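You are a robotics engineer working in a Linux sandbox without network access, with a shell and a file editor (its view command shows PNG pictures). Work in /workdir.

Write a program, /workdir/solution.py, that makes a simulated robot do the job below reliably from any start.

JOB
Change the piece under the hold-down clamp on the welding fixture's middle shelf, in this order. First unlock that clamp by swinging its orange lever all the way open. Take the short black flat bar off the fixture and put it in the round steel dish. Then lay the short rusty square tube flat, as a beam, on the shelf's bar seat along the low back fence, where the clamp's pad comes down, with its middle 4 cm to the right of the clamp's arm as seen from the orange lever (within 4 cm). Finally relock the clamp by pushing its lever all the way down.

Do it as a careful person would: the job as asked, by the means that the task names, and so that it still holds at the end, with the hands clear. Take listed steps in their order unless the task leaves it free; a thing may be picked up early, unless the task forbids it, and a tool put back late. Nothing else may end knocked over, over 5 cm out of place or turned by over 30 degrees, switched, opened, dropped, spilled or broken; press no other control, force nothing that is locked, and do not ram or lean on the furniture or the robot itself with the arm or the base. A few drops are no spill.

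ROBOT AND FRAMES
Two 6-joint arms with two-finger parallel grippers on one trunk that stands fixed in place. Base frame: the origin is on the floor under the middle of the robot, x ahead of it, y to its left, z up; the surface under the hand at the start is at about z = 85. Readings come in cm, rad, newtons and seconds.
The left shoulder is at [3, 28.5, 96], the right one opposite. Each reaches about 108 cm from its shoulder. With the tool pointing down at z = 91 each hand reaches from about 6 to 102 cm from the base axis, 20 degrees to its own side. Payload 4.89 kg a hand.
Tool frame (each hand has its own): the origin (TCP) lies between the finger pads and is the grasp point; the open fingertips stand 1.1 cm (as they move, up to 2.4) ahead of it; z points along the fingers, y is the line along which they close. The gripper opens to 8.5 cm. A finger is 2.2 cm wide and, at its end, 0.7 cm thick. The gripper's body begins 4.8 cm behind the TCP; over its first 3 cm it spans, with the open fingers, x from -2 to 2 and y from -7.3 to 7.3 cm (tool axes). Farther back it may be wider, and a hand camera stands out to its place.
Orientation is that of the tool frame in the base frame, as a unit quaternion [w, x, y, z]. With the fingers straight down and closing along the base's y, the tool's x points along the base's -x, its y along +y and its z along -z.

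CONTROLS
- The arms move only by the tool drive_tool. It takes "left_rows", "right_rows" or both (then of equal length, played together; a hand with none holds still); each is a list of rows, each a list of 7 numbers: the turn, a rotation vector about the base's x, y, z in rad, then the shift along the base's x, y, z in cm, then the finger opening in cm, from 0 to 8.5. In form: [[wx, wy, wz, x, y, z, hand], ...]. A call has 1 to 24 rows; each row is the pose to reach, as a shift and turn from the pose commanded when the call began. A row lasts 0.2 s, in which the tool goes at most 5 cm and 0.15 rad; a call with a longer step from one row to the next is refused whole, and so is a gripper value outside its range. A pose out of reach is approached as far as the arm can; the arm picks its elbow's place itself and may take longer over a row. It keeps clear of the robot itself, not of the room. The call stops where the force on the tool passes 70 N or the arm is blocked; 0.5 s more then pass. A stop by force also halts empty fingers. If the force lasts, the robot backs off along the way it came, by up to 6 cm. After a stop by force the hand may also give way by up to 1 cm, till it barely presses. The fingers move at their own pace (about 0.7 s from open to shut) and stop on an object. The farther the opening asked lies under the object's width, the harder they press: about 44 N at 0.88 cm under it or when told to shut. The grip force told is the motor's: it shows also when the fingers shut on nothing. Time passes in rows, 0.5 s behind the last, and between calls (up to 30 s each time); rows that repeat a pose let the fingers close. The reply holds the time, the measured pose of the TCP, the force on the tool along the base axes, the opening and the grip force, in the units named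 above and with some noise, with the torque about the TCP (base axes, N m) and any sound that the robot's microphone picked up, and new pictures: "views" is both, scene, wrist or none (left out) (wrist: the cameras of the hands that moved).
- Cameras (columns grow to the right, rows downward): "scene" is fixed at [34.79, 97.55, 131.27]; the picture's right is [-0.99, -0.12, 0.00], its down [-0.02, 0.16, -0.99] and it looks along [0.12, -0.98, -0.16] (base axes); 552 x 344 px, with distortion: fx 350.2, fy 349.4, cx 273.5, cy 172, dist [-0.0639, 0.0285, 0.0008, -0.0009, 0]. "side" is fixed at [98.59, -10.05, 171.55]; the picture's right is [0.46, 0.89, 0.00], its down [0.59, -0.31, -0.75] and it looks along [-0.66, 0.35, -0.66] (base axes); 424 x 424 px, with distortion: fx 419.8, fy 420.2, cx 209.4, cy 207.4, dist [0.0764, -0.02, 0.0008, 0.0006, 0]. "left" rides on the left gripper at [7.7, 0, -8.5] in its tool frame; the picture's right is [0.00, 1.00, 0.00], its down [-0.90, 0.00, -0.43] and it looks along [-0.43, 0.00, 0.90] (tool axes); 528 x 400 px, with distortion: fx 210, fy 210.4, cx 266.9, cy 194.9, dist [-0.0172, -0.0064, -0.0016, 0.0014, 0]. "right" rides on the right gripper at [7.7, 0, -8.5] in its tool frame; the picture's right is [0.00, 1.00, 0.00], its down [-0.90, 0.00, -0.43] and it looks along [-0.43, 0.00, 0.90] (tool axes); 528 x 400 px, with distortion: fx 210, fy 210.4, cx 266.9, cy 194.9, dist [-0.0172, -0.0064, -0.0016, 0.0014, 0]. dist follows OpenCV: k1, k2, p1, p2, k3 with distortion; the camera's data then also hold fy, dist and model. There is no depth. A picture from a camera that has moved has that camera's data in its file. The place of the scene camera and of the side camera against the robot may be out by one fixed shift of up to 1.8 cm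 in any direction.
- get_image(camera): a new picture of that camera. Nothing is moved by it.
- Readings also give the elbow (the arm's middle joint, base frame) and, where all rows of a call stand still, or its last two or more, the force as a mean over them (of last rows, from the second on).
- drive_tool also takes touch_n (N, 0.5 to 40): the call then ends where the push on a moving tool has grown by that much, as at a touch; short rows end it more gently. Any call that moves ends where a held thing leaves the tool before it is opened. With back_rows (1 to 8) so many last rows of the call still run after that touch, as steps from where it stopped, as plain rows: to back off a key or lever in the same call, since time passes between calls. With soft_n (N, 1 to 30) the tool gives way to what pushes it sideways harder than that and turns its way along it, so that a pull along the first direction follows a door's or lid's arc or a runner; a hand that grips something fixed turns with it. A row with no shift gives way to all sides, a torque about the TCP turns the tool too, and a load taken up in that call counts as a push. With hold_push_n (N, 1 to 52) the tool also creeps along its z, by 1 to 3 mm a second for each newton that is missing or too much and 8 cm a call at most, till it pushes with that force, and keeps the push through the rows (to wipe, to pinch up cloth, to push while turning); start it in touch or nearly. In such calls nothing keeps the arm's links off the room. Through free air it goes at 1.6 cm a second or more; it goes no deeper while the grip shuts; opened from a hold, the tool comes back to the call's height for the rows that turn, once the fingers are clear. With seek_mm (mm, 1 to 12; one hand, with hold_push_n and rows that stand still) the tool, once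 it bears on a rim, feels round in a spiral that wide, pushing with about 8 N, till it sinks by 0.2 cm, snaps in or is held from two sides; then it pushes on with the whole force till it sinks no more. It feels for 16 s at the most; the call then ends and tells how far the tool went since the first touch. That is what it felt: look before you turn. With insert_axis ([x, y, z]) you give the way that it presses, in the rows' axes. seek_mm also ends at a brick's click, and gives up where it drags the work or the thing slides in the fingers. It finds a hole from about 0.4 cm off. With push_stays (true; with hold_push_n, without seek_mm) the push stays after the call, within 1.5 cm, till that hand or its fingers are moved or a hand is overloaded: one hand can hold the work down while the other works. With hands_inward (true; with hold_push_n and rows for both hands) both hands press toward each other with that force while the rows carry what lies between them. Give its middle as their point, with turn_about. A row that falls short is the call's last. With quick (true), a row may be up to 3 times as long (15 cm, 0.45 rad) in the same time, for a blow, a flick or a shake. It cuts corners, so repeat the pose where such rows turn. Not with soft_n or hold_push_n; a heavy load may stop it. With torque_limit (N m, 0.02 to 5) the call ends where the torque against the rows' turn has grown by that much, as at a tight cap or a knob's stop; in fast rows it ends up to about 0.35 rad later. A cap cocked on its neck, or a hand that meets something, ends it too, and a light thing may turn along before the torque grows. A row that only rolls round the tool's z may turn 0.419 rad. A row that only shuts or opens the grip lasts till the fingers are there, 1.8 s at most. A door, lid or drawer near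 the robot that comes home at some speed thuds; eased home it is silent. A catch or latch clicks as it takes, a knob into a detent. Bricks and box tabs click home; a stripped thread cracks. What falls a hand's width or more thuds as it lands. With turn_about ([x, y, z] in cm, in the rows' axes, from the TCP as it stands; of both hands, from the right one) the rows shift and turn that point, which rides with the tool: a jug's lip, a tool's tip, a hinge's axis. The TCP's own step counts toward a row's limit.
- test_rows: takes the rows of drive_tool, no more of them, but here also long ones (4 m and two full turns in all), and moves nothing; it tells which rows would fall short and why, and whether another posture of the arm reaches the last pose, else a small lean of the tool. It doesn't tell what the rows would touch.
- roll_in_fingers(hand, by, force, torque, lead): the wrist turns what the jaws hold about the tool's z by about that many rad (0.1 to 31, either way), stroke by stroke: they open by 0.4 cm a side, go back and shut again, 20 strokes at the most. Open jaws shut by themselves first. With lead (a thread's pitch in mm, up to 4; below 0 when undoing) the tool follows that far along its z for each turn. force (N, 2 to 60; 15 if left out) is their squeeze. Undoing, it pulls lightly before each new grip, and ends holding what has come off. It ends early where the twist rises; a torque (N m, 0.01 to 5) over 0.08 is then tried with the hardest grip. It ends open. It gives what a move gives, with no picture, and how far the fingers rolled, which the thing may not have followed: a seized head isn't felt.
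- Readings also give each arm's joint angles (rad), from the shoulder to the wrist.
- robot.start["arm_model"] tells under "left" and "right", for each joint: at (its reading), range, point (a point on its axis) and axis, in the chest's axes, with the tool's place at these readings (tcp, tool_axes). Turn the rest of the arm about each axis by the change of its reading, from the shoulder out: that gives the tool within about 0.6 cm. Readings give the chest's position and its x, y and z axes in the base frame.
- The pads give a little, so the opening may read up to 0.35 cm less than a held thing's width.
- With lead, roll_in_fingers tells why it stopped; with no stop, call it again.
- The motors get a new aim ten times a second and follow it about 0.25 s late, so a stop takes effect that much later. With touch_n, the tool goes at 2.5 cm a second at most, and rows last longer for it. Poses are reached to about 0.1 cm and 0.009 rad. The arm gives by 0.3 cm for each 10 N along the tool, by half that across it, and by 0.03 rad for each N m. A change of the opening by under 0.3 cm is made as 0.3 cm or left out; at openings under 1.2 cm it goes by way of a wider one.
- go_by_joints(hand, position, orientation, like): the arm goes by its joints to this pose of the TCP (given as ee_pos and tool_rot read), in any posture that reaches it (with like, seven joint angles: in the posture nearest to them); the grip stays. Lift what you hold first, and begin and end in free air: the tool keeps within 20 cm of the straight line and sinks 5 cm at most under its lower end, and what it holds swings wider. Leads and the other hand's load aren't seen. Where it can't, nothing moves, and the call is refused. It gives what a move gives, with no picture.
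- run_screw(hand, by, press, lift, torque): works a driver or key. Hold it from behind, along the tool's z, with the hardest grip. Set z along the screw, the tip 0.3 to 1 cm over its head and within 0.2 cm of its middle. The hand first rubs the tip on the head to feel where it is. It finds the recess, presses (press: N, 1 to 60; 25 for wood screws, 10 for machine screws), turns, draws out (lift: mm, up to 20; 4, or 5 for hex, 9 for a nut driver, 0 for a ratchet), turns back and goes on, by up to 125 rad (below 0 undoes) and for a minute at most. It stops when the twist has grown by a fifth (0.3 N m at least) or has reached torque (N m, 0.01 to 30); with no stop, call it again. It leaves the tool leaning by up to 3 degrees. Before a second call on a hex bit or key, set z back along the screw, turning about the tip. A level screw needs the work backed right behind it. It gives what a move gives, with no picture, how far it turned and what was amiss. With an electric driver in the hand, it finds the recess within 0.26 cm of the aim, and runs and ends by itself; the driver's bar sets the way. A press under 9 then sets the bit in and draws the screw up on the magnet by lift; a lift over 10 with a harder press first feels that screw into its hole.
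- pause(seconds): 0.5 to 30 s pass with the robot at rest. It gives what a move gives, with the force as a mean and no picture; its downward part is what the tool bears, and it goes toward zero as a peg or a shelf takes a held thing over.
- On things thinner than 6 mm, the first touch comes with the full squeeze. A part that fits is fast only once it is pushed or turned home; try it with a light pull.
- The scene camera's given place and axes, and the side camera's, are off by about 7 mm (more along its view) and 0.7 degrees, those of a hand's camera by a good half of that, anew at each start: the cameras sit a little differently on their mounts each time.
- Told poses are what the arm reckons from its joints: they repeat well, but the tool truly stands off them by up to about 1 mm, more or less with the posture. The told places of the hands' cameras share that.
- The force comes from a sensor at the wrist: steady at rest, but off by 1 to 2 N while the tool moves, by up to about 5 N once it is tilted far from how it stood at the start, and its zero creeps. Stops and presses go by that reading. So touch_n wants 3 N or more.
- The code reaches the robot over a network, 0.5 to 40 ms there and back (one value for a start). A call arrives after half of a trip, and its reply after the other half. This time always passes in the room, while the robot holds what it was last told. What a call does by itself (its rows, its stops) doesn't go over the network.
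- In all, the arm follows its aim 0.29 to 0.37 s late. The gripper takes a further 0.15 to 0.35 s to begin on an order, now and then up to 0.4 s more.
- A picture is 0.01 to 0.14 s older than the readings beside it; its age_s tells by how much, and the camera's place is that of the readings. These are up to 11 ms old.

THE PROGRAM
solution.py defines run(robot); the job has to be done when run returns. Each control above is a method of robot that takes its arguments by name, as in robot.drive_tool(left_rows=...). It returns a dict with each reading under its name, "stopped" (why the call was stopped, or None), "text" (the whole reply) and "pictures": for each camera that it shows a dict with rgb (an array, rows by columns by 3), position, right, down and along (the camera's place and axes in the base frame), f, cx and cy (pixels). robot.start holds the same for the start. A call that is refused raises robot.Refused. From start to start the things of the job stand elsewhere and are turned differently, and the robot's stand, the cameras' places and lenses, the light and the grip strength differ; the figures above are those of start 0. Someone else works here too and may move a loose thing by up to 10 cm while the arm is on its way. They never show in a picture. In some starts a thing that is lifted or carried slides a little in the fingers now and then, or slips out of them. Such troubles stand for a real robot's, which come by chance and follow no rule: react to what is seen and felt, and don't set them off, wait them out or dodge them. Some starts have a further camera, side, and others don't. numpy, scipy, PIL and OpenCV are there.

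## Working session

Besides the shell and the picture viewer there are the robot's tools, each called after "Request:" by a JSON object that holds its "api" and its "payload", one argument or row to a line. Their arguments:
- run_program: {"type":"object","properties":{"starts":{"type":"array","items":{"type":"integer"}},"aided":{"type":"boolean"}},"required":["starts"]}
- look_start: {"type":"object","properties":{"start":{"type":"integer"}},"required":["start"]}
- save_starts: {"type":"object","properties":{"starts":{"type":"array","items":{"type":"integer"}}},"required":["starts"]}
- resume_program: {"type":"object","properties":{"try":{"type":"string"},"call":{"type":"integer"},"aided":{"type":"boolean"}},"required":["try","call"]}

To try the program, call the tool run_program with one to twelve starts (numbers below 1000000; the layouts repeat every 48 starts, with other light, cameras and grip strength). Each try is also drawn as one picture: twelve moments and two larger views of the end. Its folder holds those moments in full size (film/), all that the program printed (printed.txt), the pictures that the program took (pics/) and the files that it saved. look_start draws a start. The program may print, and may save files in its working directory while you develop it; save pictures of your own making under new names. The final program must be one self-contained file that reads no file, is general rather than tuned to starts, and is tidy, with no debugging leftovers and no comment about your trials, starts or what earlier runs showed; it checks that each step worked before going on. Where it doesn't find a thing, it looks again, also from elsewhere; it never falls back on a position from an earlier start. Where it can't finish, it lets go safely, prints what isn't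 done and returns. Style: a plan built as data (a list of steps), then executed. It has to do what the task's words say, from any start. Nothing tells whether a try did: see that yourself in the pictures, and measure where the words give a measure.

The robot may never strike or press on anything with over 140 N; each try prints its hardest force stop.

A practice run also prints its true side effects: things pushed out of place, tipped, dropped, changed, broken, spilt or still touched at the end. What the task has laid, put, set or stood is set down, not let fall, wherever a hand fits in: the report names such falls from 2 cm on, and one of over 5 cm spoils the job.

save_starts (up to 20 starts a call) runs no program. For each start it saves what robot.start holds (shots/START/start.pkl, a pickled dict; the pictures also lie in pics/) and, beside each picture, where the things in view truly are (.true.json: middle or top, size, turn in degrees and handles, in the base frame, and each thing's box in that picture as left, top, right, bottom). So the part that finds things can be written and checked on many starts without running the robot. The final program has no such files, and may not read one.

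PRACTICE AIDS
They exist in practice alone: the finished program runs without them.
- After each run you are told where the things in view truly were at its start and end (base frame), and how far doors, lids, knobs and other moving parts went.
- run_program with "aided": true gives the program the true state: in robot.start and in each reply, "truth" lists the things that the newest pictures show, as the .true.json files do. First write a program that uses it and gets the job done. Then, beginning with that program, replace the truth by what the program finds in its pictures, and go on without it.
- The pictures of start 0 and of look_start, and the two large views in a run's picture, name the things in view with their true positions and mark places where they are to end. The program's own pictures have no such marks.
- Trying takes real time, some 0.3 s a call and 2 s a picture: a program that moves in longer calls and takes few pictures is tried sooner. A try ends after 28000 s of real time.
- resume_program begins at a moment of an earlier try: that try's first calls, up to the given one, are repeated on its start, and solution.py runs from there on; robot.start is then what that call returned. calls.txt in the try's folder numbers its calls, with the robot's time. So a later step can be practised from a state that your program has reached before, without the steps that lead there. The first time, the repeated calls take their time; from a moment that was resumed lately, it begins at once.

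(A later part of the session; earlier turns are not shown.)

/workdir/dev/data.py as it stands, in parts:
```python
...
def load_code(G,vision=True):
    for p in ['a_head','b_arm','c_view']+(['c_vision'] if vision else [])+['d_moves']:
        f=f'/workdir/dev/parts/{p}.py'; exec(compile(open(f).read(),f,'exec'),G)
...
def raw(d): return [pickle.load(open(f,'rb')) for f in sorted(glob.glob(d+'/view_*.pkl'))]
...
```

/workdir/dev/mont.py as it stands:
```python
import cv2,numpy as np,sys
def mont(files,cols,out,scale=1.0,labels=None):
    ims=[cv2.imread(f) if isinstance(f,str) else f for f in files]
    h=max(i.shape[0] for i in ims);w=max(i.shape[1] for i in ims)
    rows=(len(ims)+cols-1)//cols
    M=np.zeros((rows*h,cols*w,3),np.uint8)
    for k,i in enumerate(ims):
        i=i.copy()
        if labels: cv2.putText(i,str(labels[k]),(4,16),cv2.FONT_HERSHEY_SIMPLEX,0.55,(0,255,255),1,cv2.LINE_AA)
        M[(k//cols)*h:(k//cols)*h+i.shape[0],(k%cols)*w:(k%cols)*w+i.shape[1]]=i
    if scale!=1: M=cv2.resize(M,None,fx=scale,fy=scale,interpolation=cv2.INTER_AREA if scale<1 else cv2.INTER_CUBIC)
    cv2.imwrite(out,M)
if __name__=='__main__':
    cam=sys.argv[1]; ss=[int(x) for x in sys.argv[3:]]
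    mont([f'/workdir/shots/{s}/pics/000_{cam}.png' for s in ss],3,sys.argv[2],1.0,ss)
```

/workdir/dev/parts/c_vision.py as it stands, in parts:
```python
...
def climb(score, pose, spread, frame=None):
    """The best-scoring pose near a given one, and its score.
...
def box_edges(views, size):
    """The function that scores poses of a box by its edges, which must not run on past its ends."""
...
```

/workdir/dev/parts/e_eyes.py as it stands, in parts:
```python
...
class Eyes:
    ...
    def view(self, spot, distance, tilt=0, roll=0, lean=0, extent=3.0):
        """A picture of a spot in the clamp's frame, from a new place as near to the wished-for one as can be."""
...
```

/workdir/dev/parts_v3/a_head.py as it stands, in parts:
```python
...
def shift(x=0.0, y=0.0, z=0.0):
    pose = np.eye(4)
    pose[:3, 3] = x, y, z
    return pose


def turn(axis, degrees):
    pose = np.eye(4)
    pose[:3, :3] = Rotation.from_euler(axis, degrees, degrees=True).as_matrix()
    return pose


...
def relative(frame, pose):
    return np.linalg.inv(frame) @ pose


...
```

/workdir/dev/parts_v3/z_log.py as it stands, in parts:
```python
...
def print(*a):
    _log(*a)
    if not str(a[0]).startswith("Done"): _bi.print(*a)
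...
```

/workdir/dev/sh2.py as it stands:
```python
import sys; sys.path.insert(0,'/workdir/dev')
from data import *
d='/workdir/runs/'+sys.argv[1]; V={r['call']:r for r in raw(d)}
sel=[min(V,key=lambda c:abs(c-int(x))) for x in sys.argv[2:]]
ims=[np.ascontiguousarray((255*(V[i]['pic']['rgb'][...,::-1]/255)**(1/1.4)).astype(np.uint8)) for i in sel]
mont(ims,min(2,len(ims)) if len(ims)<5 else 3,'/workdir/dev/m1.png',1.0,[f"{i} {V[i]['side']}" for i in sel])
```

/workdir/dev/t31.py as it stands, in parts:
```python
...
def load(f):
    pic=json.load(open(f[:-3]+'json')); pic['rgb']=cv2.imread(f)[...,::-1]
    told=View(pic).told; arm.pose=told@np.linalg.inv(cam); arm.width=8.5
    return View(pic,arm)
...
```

```bash
cd /workdir; grep -v route runs/025_start2002/log.txt | sed -n '/Done: put the flat/,$p' | cut -c1-175 | head -78
```

```text
Done: put the flat bar in the dish.
    travel [57] left at [-16.56   9.13 -15.71] err [ 0.05  0.03 -0.02] F [ 0.8 -0.6  0.2] w 8.52 z [ 0.26 -0.   -0.97] clk 132.8
    look [58]
  V piece  square tube (array([-12.67,   9.33, -32.85]), 143) err [ 0.1  -0.01 -0.05  0.41] [0.49 0.38] true (array([-12.6 ,   9.26, -32.8 ]), 143.0, 0)
    LIFT square tube [-12.67   9.33 -32.85] left grip [ 3.   -0.    1.34] z [-0.  0. -1.] spot [10.48 -4.   -5.55]
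    travel [59] left at [-15.08  11.09 -22.5 ] err [ 0.   -0.03  0.01] F [ 0.8 -0.8  0.4] w 4.72 z [ 0.  0. -1.] clk 136.7
    look [60]
  V piece  square tube (array([-12.7 ,   9.29, -32.85]), 143) err [ 0.1   0.04 -0.05  0.02] [0.6  0.38] true (array([-12.6 ,   9.26, -32.8 ]), 143.0, 0)
    feel False [62] left at [-15.13  11.08 -28.79] err [-0.03 -0.01  0.02] F [ 0.49 -0.61  0.13] w 4.72
    feel False [63] left at [-15.08  11.1  -31.52] err [ 0.02  0.01 -0.01] F [ 0.65 -0.33  0.26] w 4.72
    fingers 0.0 [65] left at [-15.08  11.11 -31.53] err [ 0.02  0.02 -0.02] F [ 0.51 -0.02  0.54] w 2.52 ff 21.5
    feel False [67] left at [-15.11  11.07 -28.81] err [-0.01 -0.02  0.  ] F [ 0.79 -0.55 -1.43] w 2.52
    feel False [68] left at [-15.16  11.06 -22.52] err [-0.06 -0.03 -0.01] F [ 0.69  0.   -2.35] w 2.52
      [70] stop: stopped in row 5 (left hand): the held thing left the tool [] F [0.3, -0.8, 0.2] at [-14.52   6.23 -20.39]
Trying to lay the tube on the bar seat: the left arm was held up: stopped in row 5 (left hand): the held thing left the tool; the commanded pose is now the measured one.
The square tube slipped out of the left hand.
    travel [72] left at [-27.53   4.31  -3.72] err [-0.03  0.04 -0.01] F [-0.2 -0.5  0.1] w 8.52 z [ 0.26  0.   -0.97] clk 162.4
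    look [73]
    travel [74] left at [-20.18 -14.08  -2.02] err [ 0.04 -0.08  0.01] F [ 0.5 -0.3  0.1] w 8.52 z [-0.  0. -1.] clk 165.5
    look [75]
    travel [76] left at [-19.23 -34.25  -2.02] err [0.05 0.02 0.01] F [ 0.3 -0.3  0.2] w 8.52 z [ 0. -0. -1.] clk 168.3
    look [77]
    travel [79] left at [-14.98  10.07 -15.3 ] err [-0.06  0.03 -0.03] F [ 0.6 -0.5  0.3] w 8.52 z [ 0. -0. -1.] clk 179.4
    look [80]
  V piece  square tube (array([-15.48,  10.16, -32.85]), 149) err [ 0.04 -0.1  -0.05  0.11] [0.44 0.31] true (array([-15.5 ,  10.05, -32.8 ]), 149.0, 0)
    travel [81] left at [-19.51  10.61 -15.68] err [ 0.06 -0.03  0.06] F [ 0.2 -0.5  0.8] w 8.52 z [ 0.26 -0.01 -0.97] clk 183.1
    look [82]
  V piece  square tube (array([-15.51,  10.1 , -32.85]), 149) err [ 0.03 -0.03 -0.05 -0.08] [0.37 0.29] true (array([-15.5 ,  10.05, -32.8 ]), 149.0, 0)
    LIFT square tube [-15.51  10.1  -32.85] left grip [ 3.   -0.    1.34] z [-0.  0. -1.] spot [10.48 -4.   -5.55]
    travel [83] left at [-18.12  11.66 -22.49] err [-0.04  0.02  0.02] F [ 0.6 -0.2  0.3] w 4.72 z [ 0.  0. -1.] clk 188.9
    look [84]
  V piece  square tube (array([-15.61,   9.97, -32.85]), 149) err [ 0.06  0.13 -0.05 -0.3 ] [0.59 0.4 ] true (array([-15.5 ,  10.05, -32.8 ]), 149.0, 0)
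    feel False [86] left at [-18.27  11.56 -28.83] err [-0.09  0.04 -0.02] F [ 0.4  -0.31  0.06] w 4.72
    feel False [87] left at [-18.22  11.55 -31.52] err [-0.04  0.03 -0.01] F [ 0.42 -0.09  0.17] w 4.72
    fingers 0.0 [89] left at [-18.22  11.55 -31.52] err [-0.04  0.03 -0.01] F [0.05 0.   0.79] w 2.56 ff 21.5
    feel False [91] left at [-18.23  11.57 -28.82] err [-0.05  0.05 -0.01] F [ 0.46 -0.12 -1.85] w 2.52
    feel False [92] left at [-18.18  11.55 -22.53] err [ 0.    0.03 -0.02] F [ 0.47 -0.47 -1.77] w 2.52
    travel [96] left at [  6.94 -13.01  -2.01] err [-0.04 -0.01  0.  ] F [ 0.  -0.3 -0.8] w 2.52 z [ 0.18  0.   -0.98] clk 223.7
    look [97]
  V held BAD square tube moved [-0.06  0.    0.65] 11.5 err [ 0.03  0.02 -1.17] [0.44 0.16]
    feel False [99] left at [ 9.75 -8.41 -2.25] err [-0.03 -0.02 -0.04] F [-0.33 -0.19 -0.91] w 2.52
      [100] stop: stopped in row 5 (left hand): touch [] F [0.1, -0.2, -0.7] at [ 9.75 -8.33 -2.27]
    feel True [100] left at [ 9.75 -8.33 -2.27] err [0. 0. 0.] F [ 0.1 -0.2 -0.7] w 2.52
    feel False [102] left at [ 9.75 -8.43 -2.2 ] err [-0.03 -0.04  0.01] F [ 0.2  -0.59 -1.17] w 2.52
    feel False [103] left at [  6.99 -13.4   -2.05] err [ 0.01 -0.   -0.04] F [-0.06 -0.06 -0.7 ] w 2.52
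Trying to lay the tube on the bar seat: the square tube came to bear too high up.
    travel [107] left at [  7.   -13.4   -2.01] err [ 0.02 -0.    0.  ] F [-0.3 -0.3 -0.9] w 2.52 z [ 0.17  0.2  -0.97] clk 240.9
    look [108]
  V held BAD square tube moved [-0.11  0.    0.2 ] 2.8 err [-0.07  0.07 -1.12] [0.48 0.29]
    feel False [110] left at [ 9.82 -8.62 -2.17] err [ 0.04 -0.01  0.04] F [ 0.38 -0.26 -1.15] w 2.52
      [111] stop: stopped in row 5 (left hand): touch [] F [0.0, -0.2, 0.6] at [ 9.79 -8.53 -2.26]
    feel True [111] left at [ 9.79 -8.53 -2.26] err [0. 0. 0.] F [ 0.  -0.2  0.6] w 2.52
    feel False [113] left at [ 9.79 -8.64 -2.21] err [ 0.01 -0.03 -0.  ] F [ 0.39 -0.26 -1.23] w 2.52
    feel False [114] left at [  7.01 -13.68  -2.06] err [ 0.03 -0.07 -0.05] F [ 0.1  -0.01 -1.18] w 2.52
Trying to lay the tube on the bar seat: the square tube came to bear too high up.
Trying to lay the tube on the bar seat: there is no place to set the square tube down.
Trying to lay the tube on the bar seat: there is no place to set the square tube down.
Trying to lay the tube on the bar seat: there is no place to set the square tube down.
Trying to lay the tube on the bar seat: there is no place to set the square tube down.
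Trying to lay the tube on the bar seat: there is no place to set the square tube down.
Trying to lay the tube on the bar seat: there is no place to set the square tube down.
Trying to lay the tube on the bar seat: there is no place to set the square tube down.
Trying to lay the tube on the bar seat: there is no place to set the square tube down.
Trying to lay the tube on the bar seat: there is no place to set the square tube down.
Trying to lay the tube on the bar seat: there is no place to set the square tube down.
Trying to lay the tube on the bar seat: there is no place to set the square tube down.
Trying to lay the tube on the bar seat: there is no place to set the square tube down.
Trying to lay the tube on the bar seat: there is no place to set the square tube down.
Trying to lay the tube on the bar seat: there is no place to set the square tube down.
Trying to lay the tube on the bar seat: there is no place to set the square tube down.
Trying to lay the tube on the bar seat: there is no place to set the square tube down.
Trying to lay the tube on the bar seat: there is no place to set the square tube down.
While withdrawing: there is no place to set the square tube down.
While withdrawing: there is no place to set the square tube down.
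While withdrawing: there is no place to set the square tube down.
    travel [154] right at [-16.72 -66.84  14.89] err [ 0.04  0.01 -0.01] F [ 0.4 -0.4 -1. ] w 8.52 z [-0. -0. -1.] clk 301.8
Not done: lay the tube on the bar seat; relock the middle clamp; see that both pieces are still in place; take the hands away.
clock 301.8 calls 154 cpu 39.0
```

```bash
cd /workdir; export OMP_NUM_THREADS=1 OPENBLAS_NUM_THREADS=1; python dev/sh2.py 025_start2002 97 108; python - <<'E'
import sys; sys.path.insert(0,'dev')
from data import *
G={}; load_code(G); globals().update(G)
for r in raw('/workdir/runs/025_start2002'):
    if r['load']: 
        t=r['truth']['rusty tube end' if 'tube' in r['load'][0] else 'flat bar']; print(r['call'],t,relative(r['tool'],shift(*t['centre']))[:3,3],r['load'][2][:3,3])
E
grep -h "V held" runs/02[0-5]*/log.txt | grep tube | cut -c1-110; grep -h "fingers 0.0" runs/0*/log.txt | grep "w 2\.[45]" | awk '{print $NF}' | sort -n | uniq -c | awk '{printf "%s×%s ",$2,$1}'; cat dev/t26.py
```

```text
46 {'name': 'flat bar', 'centre': [27.8, -5.0, 96.3], 'size': [12.0, 3.2, 1.2], 'yaw': -75.0, 'tilt': 5, 'foot_top_z': [95.2, 97.5]} [-3.7  -0.    2.25] [-3.5   0.    1.93]
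97 {'name': 'rusty tube end', 'centre': [57.4, 8.9, 114.0], 'size': [12.0, 2.5, 2.5], 'yaw': -91.0, 'tilt': 10, 'foot_top_z': [112.5, 115.5]} [-3.09 -0.02  3.16] [-3.   -0.    1.34]
108 {'name': 'rusty tube end', 'centre': [57.4, 9.1, 114.5], 'size': [12.0, 2.5, 2.5], 'yaw': -89.0, 'tilt': 13, 'foot_top_z': [112.2, 116.9]} [-3.1  -0.07  3.32] [-3.06  0.    1.99]
  V held  square tube moved [-0.16  0.    0.05] 0.0 err [-0.1   0.06 -0.03] [0.6  0.51]
  V held  square tube moved [-0.2   0.   -0.09] 1.2 err [-0.07  0.09 -0.1 ] [0.61 0.43]
  V held  square tube moved [-0.26  0.    0.1 ] 0.7 err [-0.04  0.06  0.04] [0.61 0.45]
  V held BAD square tube moved [0.03 0.   0.2 ] 2.1 err [-0.37 -0.08 -0.36] [0.55 0.43]
  V held  square tube moved [-0.13  0.    0.03] 0.3 err [-0.11 -0.    0.07] [0.64 0.5 ]
  V held  square tube moved [-0.12  0.    0.18] 0.3 err [-0.08  0.07  0.18] [0.63 0.6 ]
  V held  square tube moved [-0.11  0.    0.14] 2.5 err [-0.16 -0.06 -0.03] [0.67 0.48]
  V held  square tube moved [-0.01  0.    0.05] 0.7 err [-0.16 -0.02  0.11] [0.66 0.61]
  V held  square tube moved [-0.01  0.    0.03] 0.7 err [-0.06  0.02  0.12] [0.6  0.58]
  V held  square tube moved [0.02 0.   0.05] 0.9 err [0.14 0.01 0.07] [0.52 0.5 ]
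  V held  square tube moved [0.13 0.   0.26] 4.0 err [ 0.11  0.   -0.07] [0.63 0.53]
  V held  square tube moved [ 0.03  0.   -0.02] 0.4 err [ 0.07 -0.05 -0.07] [0.59 0.47]
  V held BAD square tube moved [-0.06  0.    0.65] 11.5 err [ 0.03  0.02 -1.17] [0.44 0.16]
  V held BAD square tube moved [-0.11  0.    0.2 ] 2.8 err [-0.07  0.07 -1.12] [0.48 0.29]
  V held  square tube moved [-0.06  0.    0.03] 0.6 err [ 0.14  0.03 -0.02] [0.73 0.71]
  V held BAD square tube moved [-0.36  0.    0.02] 1.9 err [-0.42  0.02  0.13] [0.55 0.29]
  V held  square tube moved [0.09 0.   0.02] 0.0 err [ 0.1   0.05 -0.01] [0.58 0.48]
20.6×1 20.9×2 21.5×2 21.6×1 21.7×2 22.0×1 22.5×1 22.6×1 23.3×1 24.3×1 26.7×1 26.8×2 27.2×1 27.6×1 27.7×2 28.1×1 28.2×2 28.4×1 28.5×1 28.6×1 28.7×1 28.8×2 28.9×1 29.0×3 29.2×3 29.4×1 32.1×1 32.9×1 33.0×1 34.9×1 36.1×1 36.5×1 36.9×2 37.2×1 37.4×1 37.6×1 37.9×1 38.6×1 40.2×1 41.9×1 42.0×1 """held fits, with the nominal pose displaced along the piece"""
import sys,json,time; sys.path.insert(0,'/workdir/dev')
from data import *
from multiprocessing import Pool
N={'flat bar':'flat bar','square tube':'rusty tube end'}
def cases():
    f='/workdir/dev/held.pkl'
    if os.path.exists(f): return pickle.load(open(f,'rb'))
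    G={}; load_code(G); out=[]
    for d in runs():
        if d[14:17]<'012': continue
        V,c=prepared(G,d)
        for v in V:
            t=v.load and v.truth.get(N[v.load.name])
            if t and v.opening>0.7: out.append((d[14:],v.r,v.arm.mount,t))
    pickle.dump(out,open(f,'wb')); return out
C=cases()
def job(a):
    var,k=a; G={}; load_code(G); exec(var,G); out=[]
    for d,r,mount,t in C[k::2]:
        arm=FakeArm(r['side']); arm.pose=r['tool']; arm.width=r['opening']; arm.mount=mount
        v=G['View'](r['pic'],arm); L=G['Piece'](*r['load']); T=G['relative'](v.tool,G['shift'](*t['centre']))[:3,3]; E=[]
        for dx in (0,-3,1,3):
            f=G['fit_held'](v,L._replace(pose=L.pose@G['shift'](dx))); E.append(L.pose[:3,:3].T@(f.pose[:3,3]-T))
            if dx==0: ang=G['gap'](f.pose,L.pose)[1]; sc=G['DEBUG']['held'][0]
        out.append((d,r['call'],L.name[:4],L.pose[:3,:3].T@(T-L.pose[:3,3]),np.array(E),ang,sc))
    return out
if __name__=='__main__':
  with Pool(2) as p:
    for var in sys.argv[1:]:
        R=sum(p.map(job,[(open(var).read() if var.endswith('.py') else var,k) for k in (0,1)]),[])
        E=np.linalg.norm(np.array([r[4] for r in R]),axis=-1); print(var,len(R),'\n',np.percentile(E,[50,90,100],axis=0).T.round(2).tolist())
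        for r in sorted(R,key=lambda r:-np.linalg.norm(r[4][0]))[:6]: print('  ',*r[:3],'true-nom',r[3],'err',r[4][0],'ang %.0f sc %.2f'%r[5:7],np.linalg.norm(r[4],axis=1))
        print('  largest true-nom',[(r[0],r[3].round(1).tolist(),round(r[5])) for r in sorted(R,key=lambda r:-np.linalg.norm(r[3]))[:6]])
```

View /workdir/dev/m1.png

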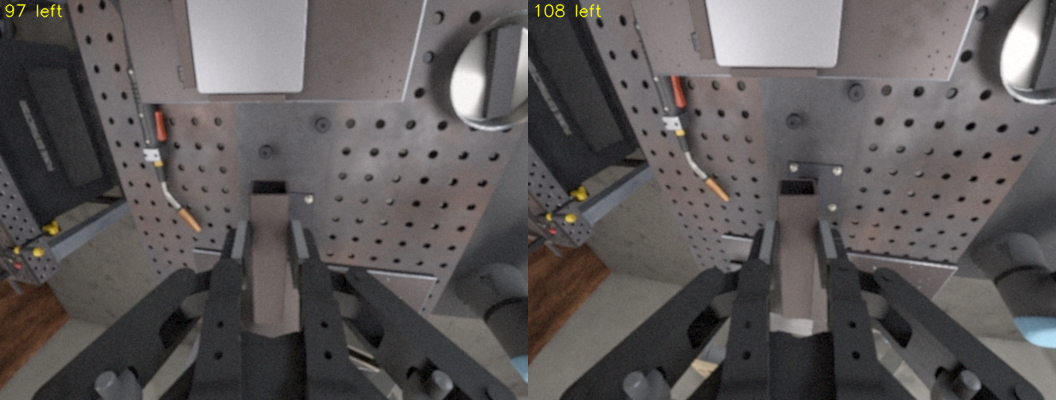

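```bash
cd /workdir/dev; export OMP_NUM_THREADS=1 OPENBLAS_NUM_THREADS=1; rm -f held.pkl; cat > v1.py <<'E'
WX,WZ,WA=0.06,0.05,0.005
def fit_held(view, load):
    edges, meant = box_edges([view], load.size), view.tool @ load.pose
    weights = np.array([WX, WZ, WZ]) + 0.15 * np.abs(load.pose[1, :3])

    def score(poses):
        slide = np.abs(relative(poses, view.tool) - np.linalg.inv(load.pose))[:, :3, 3]
        return edges(poses) - slide @ weights - WA * gap(poses, meant)[1]

    turned = [view.tool @ turn("y", angle) @ shift(z=z) @ load.pose
              for angle in range(-24, 25, 2) for z in np.arange(-0.4, 2.3, 0.2)]
    poses = (np.array(turned)[:, None] @ [shift(x) for x in np.arange(-4, 4.01, 0.1)]).reshape(-1, 4, 4)
    pose, _ = climb(score, poses[score(poses).argmax()], np.array([0.1, 0.07, 0.1, 0, 1.0, 0]), view.tool)
    DEBUG["held"] = score(pose[None])[0], score(meant[None])[0]
    pose = relative(view.tool, pose)
    return load._replace(pose=shift(y=load.pose[1, 3] - pose[1, 3]) @ pose)
E
sed -i 's/for dx in (0,-3,1,3):/for dx in (0,-3,2):/' t26.py; time python t26.py pass v1.py
```

```text
pass 65 
 [[0.15, 0.45, 1.17], [0.33, 3.47, 5.74], [0.23, 2.12, 2.69]]
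   025_start2002 97 squa true-nom [-0.09  0.02 -1.82] err [ 0.04 -0.02  1.17] ang 12 sc 0.44 [1.17 2.33 1.17]
   025_start2002 108 squa true-nom [-0.3   0.07 -1.29] err [ 0.17 -0.07  1.12] ang 3 sc 0.47 [1.14 2.61 2.59]
   019_start7 85 flat true-nom [ 0.28 -0.06 -0.96] err [-0.11  0.06  1.01] ang 1 sc 0.44 [1.02 3.47 1.  ]
   019_start7 74 flat true-nom [-0.02 -0.01  0.04] err [0.28 0.01 0.55] ang 8 sc 0.34 [0.62 3.47 1.61]
   022_start13 85 squa true-nom [-0.15  0.08 -0.68] err [ 0.2  -0.08  0.49] ang 2 sc 0.55 [0.53 2.53 0.72]
   022_start8 71 flat true-nom [ 0.09  0.02 -0.08] err [-0.19 -0.02 -0.44] ang 8 sc 0.66 [0.47 0.47 0.56]
  largest true-nom [('025_start2002', [-0.1, 0.0, -1.8], 12), ('025_start2002', [-0.3, 0.1, -1.3], 3), ('012_start13', [0.4, 1.0, 0.0], 11), ('020_start31', [-0.2, -0.1, 1.0], 9), ('019_start7', [0.3, -0.1, -1.0], 1), ('022_start13', [-0.1, 0.1, -0.7], 2)]
v1.py 65 
 [[0.28, 0.78, 2.72], [0.6, 3.06, 3.52], [0.45, 1.89, 2.94]]
   022_start18 51 flat true-nom [ 0.05 -0.18 -0.03] err [ 0.84 -2.59  0.03] ang 21 sc 0.59 [2.72 1.36 2.72]
   022_start8 101 squa true-nom [ 0.12 -0.01  0.02] err [ 0.61  0.01 -1.82] ang 2 sc 0.53 [1.92 1.92 1.93]
   018_start12 69 squa true-nom [-0.04  0.02  0.11] err [ 0.39 -0.02 -1.03] ang 0 sc 0.62 [1.1 1.1 1.6]
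   019_start7 74 flat true-nom [-0.02 -0.01  0.04] err [-0.17  0.01  1.03] ang 8 sc 0.34 [1.04 3.17 1.8 ]
   019_start7 85 flat true-nom [ 0.28 -0.06 -0.96] err [-0.11  0.06  1.  ] ang 1 sc 0.44 [1.01 3.3  1.12]
   019_start7 289 squa true-nom [-0.03 -0.02 -0.05] err [ 0.36  0.02 -0.71] ang 1 sc 0.57 [0.8  0.8  1.01]
  largest true-nom [('025_start2002', [-0.1, 0.0, -1.8], 4), ('025_start2002', [-0.3, 0.1, -1.3], 11), ('012_start13', [0.4, 1.0, 0.0], 10), ('020_start31', [-0.2, -0.1, 1.0], 8), ('019_start7', [0.3, -0.1, -1.0], 1), ('022_start13', [-0.1, 0.1, -0.7], 2)]
real	2m26.141s
user	4m12.231s
sys	0m3.027s
```

```bash
cd /workdir && wc -l dev/parts/* && cat dev/parts/f_job.py
```

```text
   133 dev/parts/a_head.py
   387 dev/parts/b_arm.py
    90 dev/parts/c_view.py
   399 dev/parts/c_vision.py
   257 dev/parts/d_moves.py
   163 dev/parts/e_eyes.py
   332 dev/parts/f_job.py
    33 dev/parts/z_check.py
    18 dev/parts/z_drop.py
    69 dev/parts/z_log.py
    41 dev/parts/z_oracle.py
    18 dev/parts/z_x.py
  1940 total


# ------------------------------------------------------------------ the job

class Cell:
    """The robot at the fixture, and what it can do there."""

    def __init__(self, robot):
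        self.room = Room([Arm(robot, "left"), Arm(robot, "right")])
        self.eyes, self.planner = Eyes(robot, self.room), Planner(self.room)
        self.attempts = 0       # how often it was tried to set down the piece in the hand

    # ---- the lever

    def lever_grip(self, angle, tilt):
        return (self.room.clamp @ turn("y", angle) @ shift(-10.5, 0, HANDLE_MIDDLE[2])
                @ turn("y", -tilt) @ DOWN @ shift(z=-0.3))

    def choose_lever_grip(self):
        """The arm, and the hand's tilt against the lever, that leave most room all through the swing."""
        options = []
        for (extra, arm), tilt in itertools.product(enumerate(self.room.arms), range(48, 91, 6)):
            ends = [self.lever_grip(angle, tilt) @ shift(z=-7) for angle in (LEVER_SHUT, LEVER_OPEN)]
            arc = [self.lever_grip(angle, tilt) for angle in np.linspace(LEVER_SHUT - 5, LEVER_OPEN + 5, 9)]
            free = self.room.free_along(arm, ends[:1] + arc + ends[1:], opening=4.0, boxes=FIXTURE_BOXES)
            if free > BODY_SPACE:
                options.append((10 * extra + 0.05 * abs(tilt - 60) - min(free, 2.0), tilt, arm))
        if not options:
            raise Trouble("the lever is out of reach")
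        _, tilt, arm = min(options, key=lambda option: option[0])
        return arm, tilt

    def swing_lever(self, goal):
        """Grips the orange handle and takes it round its pivot until it bears on its stop."""
        room = self.room
        start, (arm, tilt) = room.lever, self.choose_lever_grip()
        onward = 1 if goal == LEVER_OPEN else -1

        def arc(first, last):
            return lambda shares: np.array([self.lever_grip(first + share * (last - first), tilt)
                                            for share in shares])

        arm.opening = 4.0
        room.travel(arm, self.lever_grip(start, tilt) @ shift(z=-7))
        room.lever = None
        try:
            if arm.feel(self.lever_grip(start, tilt)):
                raise Trouble("the hand touched something on its way to the lever")
            arm.set_fingers(0.0)
            if abs(arm.width - HANDLE_SIZE[1]) > 0.5:
                raise Trouble("the fingers did not close on the lever")
            near = goal - 4 * onward
            if (near - start) * onward > 0 and arm.feel_along(arc(start, near), 40.0, 0.5):
                raise Trouble("the lever is too stiff to go on")
            arm.feel_along(arc(near, goal + 6 * onward), 12.0, 0.1)
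        finally:
            arm.set_fingers(4.0)
            arm.feel(arm.aim @ shift(z=-7), 15.0)

    def lever_is(self, goal):
        return self.eyes.lever_angle() == goal

    # ---- the pieces

    def take(self, piece, move):
        """Closes the fingers on a piece; returns the piece as last seen."""
        room, arm, hold = self.room, move.arm, move.hold
        way = self.planner.way_in(piece.pose @ hold.grip, loaded=False)
        arm.opening = hold.width + TAKING_GAP
        room.travel(arm, way[0])
        if way[0][2, 2] < -0.5:
            score, seen = find_piece([arm.look()], piece, room, reach=6)
            if score > CLEAR:
                self.eyes.note(piece, seen)
            if score < FAINT or gap(seen.pose, piece.pose)[0] > 1.0 or gap(seen.pose, piece.pose)[1] > 8:
                raise Trouble(f"the {piece.name} is not where it was")
            piece, way = seen, self.planner.way_in(seen.pose @ hold.grip, loaded=False)
            arm.glide(way[0])
        try:
            if any(arm.feel(pose) for pose in way[1:]):
                raise Trouble(f"the hand touched something on its way to the {piece.name}")
            arm.set_fingers(0.0)
            if not hold.width - 0.45 < arm.width < hold.width + 0.3:
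                raise Trouble(f"the fingers did not close squarely on the {piece.name}")
        except Trouble:
            self.let_go(arm, hold.width + TAKING_GAP, way[-1])
            raise
        return piece

    def let_go(self, arm, opening, tool):
        """Opens the fingers and draws the empty hand out from its place at a piece."""
        arm.load = None
        arm.set_fingers(opening)
        for pose in self.planner.way_in(tool, loaded=False)[-2::-1]:
            arm.feel(pose, 15.0)

    def push(self, piece, push):
        """Pushes a piece along the shelf with the shut fingers."""
        arm, (above, behind, pushed, backed_off, clear) = push
        arm.opening = 0.0
        self.room.travel(arm, above)
        if arm.feel(behind):
            arm.feel(above, 15.0)
            raise Trouble(f"the hand touched something on its way to the {piece.name}")
        arm.feel(pushed, 15.0, 0.3)
        way = (arm.pose - behind)[:3, 3]
        moved = way * (1 - PUSH_RUN_UP / max(np.linalg.norm(way), PUSH_RUN_UP))
        self.eyes.note(piece, piece._replace(pose=shift(*moved) @ piece.pose))
        short = shift(*(arm.pose - pushed)[:3, 3])
        for pose in (backed_off, clear):
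            arm.feel(short @ pose, 15.0)

    def drag(self, piece, drag):
        """Bears lightly on a piece with the shut fingers and slides it over what it lies on."""
        arm, (above, on, dragged, clear) = drag
        arm.opening = 0.0
        self.room.travel(arm, above)
        if arm.feel(shift(z=1.2) @ on) or not arm.feel(shift(z=-0.7) @ on, 5.0, 0.12):
            arm.feel(above, 15.0)
            raise Trouble(f"the fingers did not come to bear on the {piece.name}")
        arm.play([shift(z=-0.15) @ arm.aim] * 3)
        start = arm.aim
        arm.feel(shift(*(dragged - on)[:3, 3]) @ start, 15.0)
        self.eyes.note(piece, piece._replace(pose=shift(*(arm.aim - start)[:2, 3]) @ piece.pose))
        arm.feel(shift(*(clear - dragged)[:3, 3]) @ arm.aim, 25.0)

    def lift(self, piece, move):
        arm = move.arm
        piece = self.take(piece, move)
        self.eyes.note(piece, None)
        arm.load, self.attempts = piece._replace(pose=np.linalg.inv(move.hold.grip)), 0
        self.draw_out(arm, piece.pose @ move.hold.grip)

    def draw_out(self, arm, tool):
        """Takes the hand out from a piece's place: with the piece, or straight back if that has slipped."""
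        name = arm.load.name
        caught = self.still_holds(arm) and any(arm.feel(pose, 25.0)
                                               for pose in self.planner.way_in(tool, loaded=True)[-2::-1])
        if not self.still_holds(arm):
            arm.feel(arm.aim @ shift(z=-5), 15.0)
            raise Trouble(f"the {name} has to be taken again")
        if caught:
            raise Trouble(f"the {name} caught on something")

    def set_down(self, move):
        """Carries the piece in the hand to its spot and lowers it until it is borne."""
        room, planner, arm, spot = self.room, self.planner, move.arm, move.spot
        name, self.attempts = arm.load.name, self.attempts + 1
        room.travel(arm, planner.way_in(spot @ np.linalg.inv(arm.load.pose), loaded=True)[0])
        view = arm.look()
        arm.load = fit_held(view, arm.load)
        if room.in_dish(spot):
            before, room.dish = room.dish, find_dish([view], room)
            if room.dish is None or gap(before, room.dish)[0] > 1.0:
                raise Trouble("the dish is not where it was")
            spot = room.dish @ relative(before, spot)
        tool = spot @ np.linalg.inv(arm.load.pose)
        way = planner.way_in(tool, loaded=True)
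        arm.glide(way[0])
        aside = room.clamp[:3, 0] * (-0.6 if room.on_shelf(spot) else 0.0)
        try:
            if any(arm.feel(pose) for pose in way[1:-1]):
                raise Trouble(f"the {name} touched something on its way down")
            if not any(arm.feel(shift(*aside + (0, 0, z)) @ tool, 5.0, 0.12) for z in (0.5, -2.2)):
                raise Trouble(f"nothing bears the {name} where it should lie")
            if arm.pose[2, 3] > tool[2, 3] + 1.2 and (room.on_shelf(spot) or room.in_dish(spot)):
                raise Trouble(f"the {name} came to bear too high up")
            if room.on_shelf(spot):
                arm.glide(shift(z=0.15) @ arm.aim)
                arm.feel(shift(*-1.7 * aside) @ arm.aim, 5.0, 0.1)
                arm.glide(shift(*0.15 * aside - (0, 0, 0.1)) @ arm.aim)
        except Trouble:
            self.draw_out(arm, tool)
            raise
        self.eyes.note(arm.load, arm.load._replace(pose=arm.pose @ arm.load.pose))
        self.let_go(arm, move.hold.width + LEAVING_GAP, arm.aim)

    def still_holds(self, arm):
        if arm.load is not None:
            arm.play([arm.aim] * 3)
            if arm.width < self.planner.hold_of(arm.load).width - 0.6:
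                print(f"The {arm.load.name} slipped out of the {arm.side} hand.")
                arm.load = None
        return arm.load is not None

    def holder(self):
        """The arm that holds a piece, if any does."""
        return next((arm for arm in self.room.arms if self.still_holds(arm)), None)

    def unload(self, arm, spots_for):
        """Sets the held piece down on one of its spots; on the table if it cannot get there in this grip."""
        planner = self.planner
        held, hold = arm.load._replace(pose=arm.pose @ arm.load.pose), planner.hold_of(arm.load)
        move = (self.attempts < 3 and planner.best_spot(arm, held, hold, spots_for(held), arm.pose)
                or planner.best_spot(arm, held, hold, planner.table_spots(held), arm.pose))
        if move is None:
            raise Trouble(f"there is no place to set the {held.name} down")
        self.set_down(move)

    def bring(self, name, spots_for, push_for):
        """Makes the next move that takes a piece toward its goal: a push, a carry or a drag."""
        planner, arm, piece = self.planner, self.holder(), self.room.pieces.get(name)
        if arm is not None:
            return self.unload(arm, spots_for)
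        if piece is None:
            raise Trouble(f"the {name} has to be found again")
        self.eyes.tried.append(piece)
        spots = spots_for(piece)
        move = planner.best_move(piece, spots)
        distance = push_for(piece, move) if self.room.on_shelf(piece.pose) else 0.0
        push = abs(distance) > 0.5 and planner.best_push(piece, np.clip(distance, -6, 6))
        if push:
            return self.push(piece, push)
        move = move or planner.best_relay(piece, spots)
        if move:
            self.lift(piece, move)
            return self.set_down(move)
        drag = planner.best_drag(piece)
        if drag is None:
            raise Trouble(f"no hand can get at the {name} where it lies")
        return self.drag(piece, drag)

    def over_the_edge(self, piece, move):
        """A piece that no hand can get at is pushed so far that its end stands out over the shelf's side."""
        return 0.0 if move else min(SHELF_RIGHT + 1.55 - self.room.local(piece.pose)[1, 3], 0.0)

    # ---- the bar

    def bring_bar(self):
        if self.room.dish is None:
            self.eyes.locate_dish()
        self.bring(BAR.name, self.planner.dish_spots, self.over_the_edge)

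    def bar_in_dish(self):
        bar = None if self.holder() else self.eyes.locate(BAR)
        return bar is not None and self.room.in_dish(bar.pose)

    # ---- the tube

    def seat_error(self, tube, slack=1.0):
        """How far the tube is from its place along the fence; None unless it lies flat along it."""
        error = relative(self.planner.seat(TUBE), tube.pose)
        along_fence = max(np.abs(error[1:3, 3])) < 0.6 * slack and abs(error[0, 0]) > np.cos(np.radians(5 * slack))
        return error[0, 3] if along_fence else None

    def along_the_fence(self, tube, move):
        """A tube that lies along the fence is pushed the rest of its way."""
        error = self.seat_error(tube)
        return self.over_the_edge(tube, move) if error is None else -error - PUSH_SLACK * np.sign(error)

    def bring_tube(self):
        self.bring(TUBE.name, self.planner.seat_spots, self.along_the_fence)

    def tube_seated(self, slack=1.0):
        tube = None if self.holder() else self.eyes.locate(TUBE)
        error = None if tube is None else self.seat_error(tube, slack)
        return error is not None and abs(error) < 0.9 * slack

    # ---- the end

    def all_in_place(self):
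        """The shut clamp hides a part of the tube, whose place can then be judged only roughly."""
        return self.tube_seated(slack=3.0) and self.bar_in_dish()

    def withdraw(self):
        for arm in self.room.arms:
            self.room.travel(arm, arm.home)

    def withdrawn(self):
        return all(gap(arm.pose, arm.home)[0] < 2 for arm in self.room.arms)

    def give_up(self):
        """Sets down whatever is held and takes the hands away, as far as that can be done."""
        for arm in self.room.arms:
            for _ in range(3):
                try:
                    if self.still_holds(arm):
                        self.unload(arm, self.planner.table_spots)
                    self.room.travel(arm, arm.home)
                    break
                except Trouble as trouble:
                    print(f"While withdrawing: {trouble}.")


# A step acts until it is seen to be done; if its tries run out, the plan goes on from the step named in back.
Step = namedtuple("Step", "what act done tries back", defaults=[None])

PLAN = [
    Step("find the fixture", lambda cell: cell.eyes.find_fixture(), lambda cell: cell.eyes.measured, 4),
    Step("unlock the middle clamp", lambda cell: cell.swing_lever(LEVER_OPEN),
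         lambda cell: cell.lever_is(LEVER_OPEN), 4),
    Step("put the flat bar in the dish", Cell.bring_bar, Cell.bar_in_dish, 20),
    Step("lay the tube on the bar seat", Cell.bring_tube, Cell.tube_seated, 20),
    Step("relock the middle clamp", lambda cell: cell.swing_lever(LEVER_SHUT),
         lambda cell: cell.lever_is(LEVER_SHUT), 2, back="unlock the middle clamp"),
    Step("see that both pieces are still in place", None, Cell.all_in_place, 0, back="unlock the middle clamp"),
    Step("take the hands away", Cell.withdraw, Cell.withdrawn, 2),
]
SETBACKS = 2        # how often the plan may go back


def carry_out(cell, step):
    """Checks whether the step is done, and acts while it is not and tries are left."""
    cell.planner.doubt = 0.0
    for left in range(step.tries, -1, -1):
        try:
            if step.done(cell):
                return True
            if left:
                step.act(cell)
                cell.planner.doubt += 0.15
        except Trouble as trouble:
            print(f"Trying to {step.what}: {trouble}.")
            cell.planner.doubt += 0.4
    return False


def run(robot):
    cell, names = Cell(robot), [step.what for step in PLAN]
    index, setbacks = 0, 0
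    while index < len(PLAN):
        step = PLAN[index]
        if carry_out(cell, step):
            print(f"Done: {step.what}.")
            index += 1
        elif step.back and setbacks < SETBACKS:
            print(f"Could not {step.what}; going back to {step.back}.")
            index, setbacks = names.index(step.back), setbacks + 1
        else:
            cell.give_up()
            print(f"Not done: {'; '.join(names[index:])}.")
            return
```

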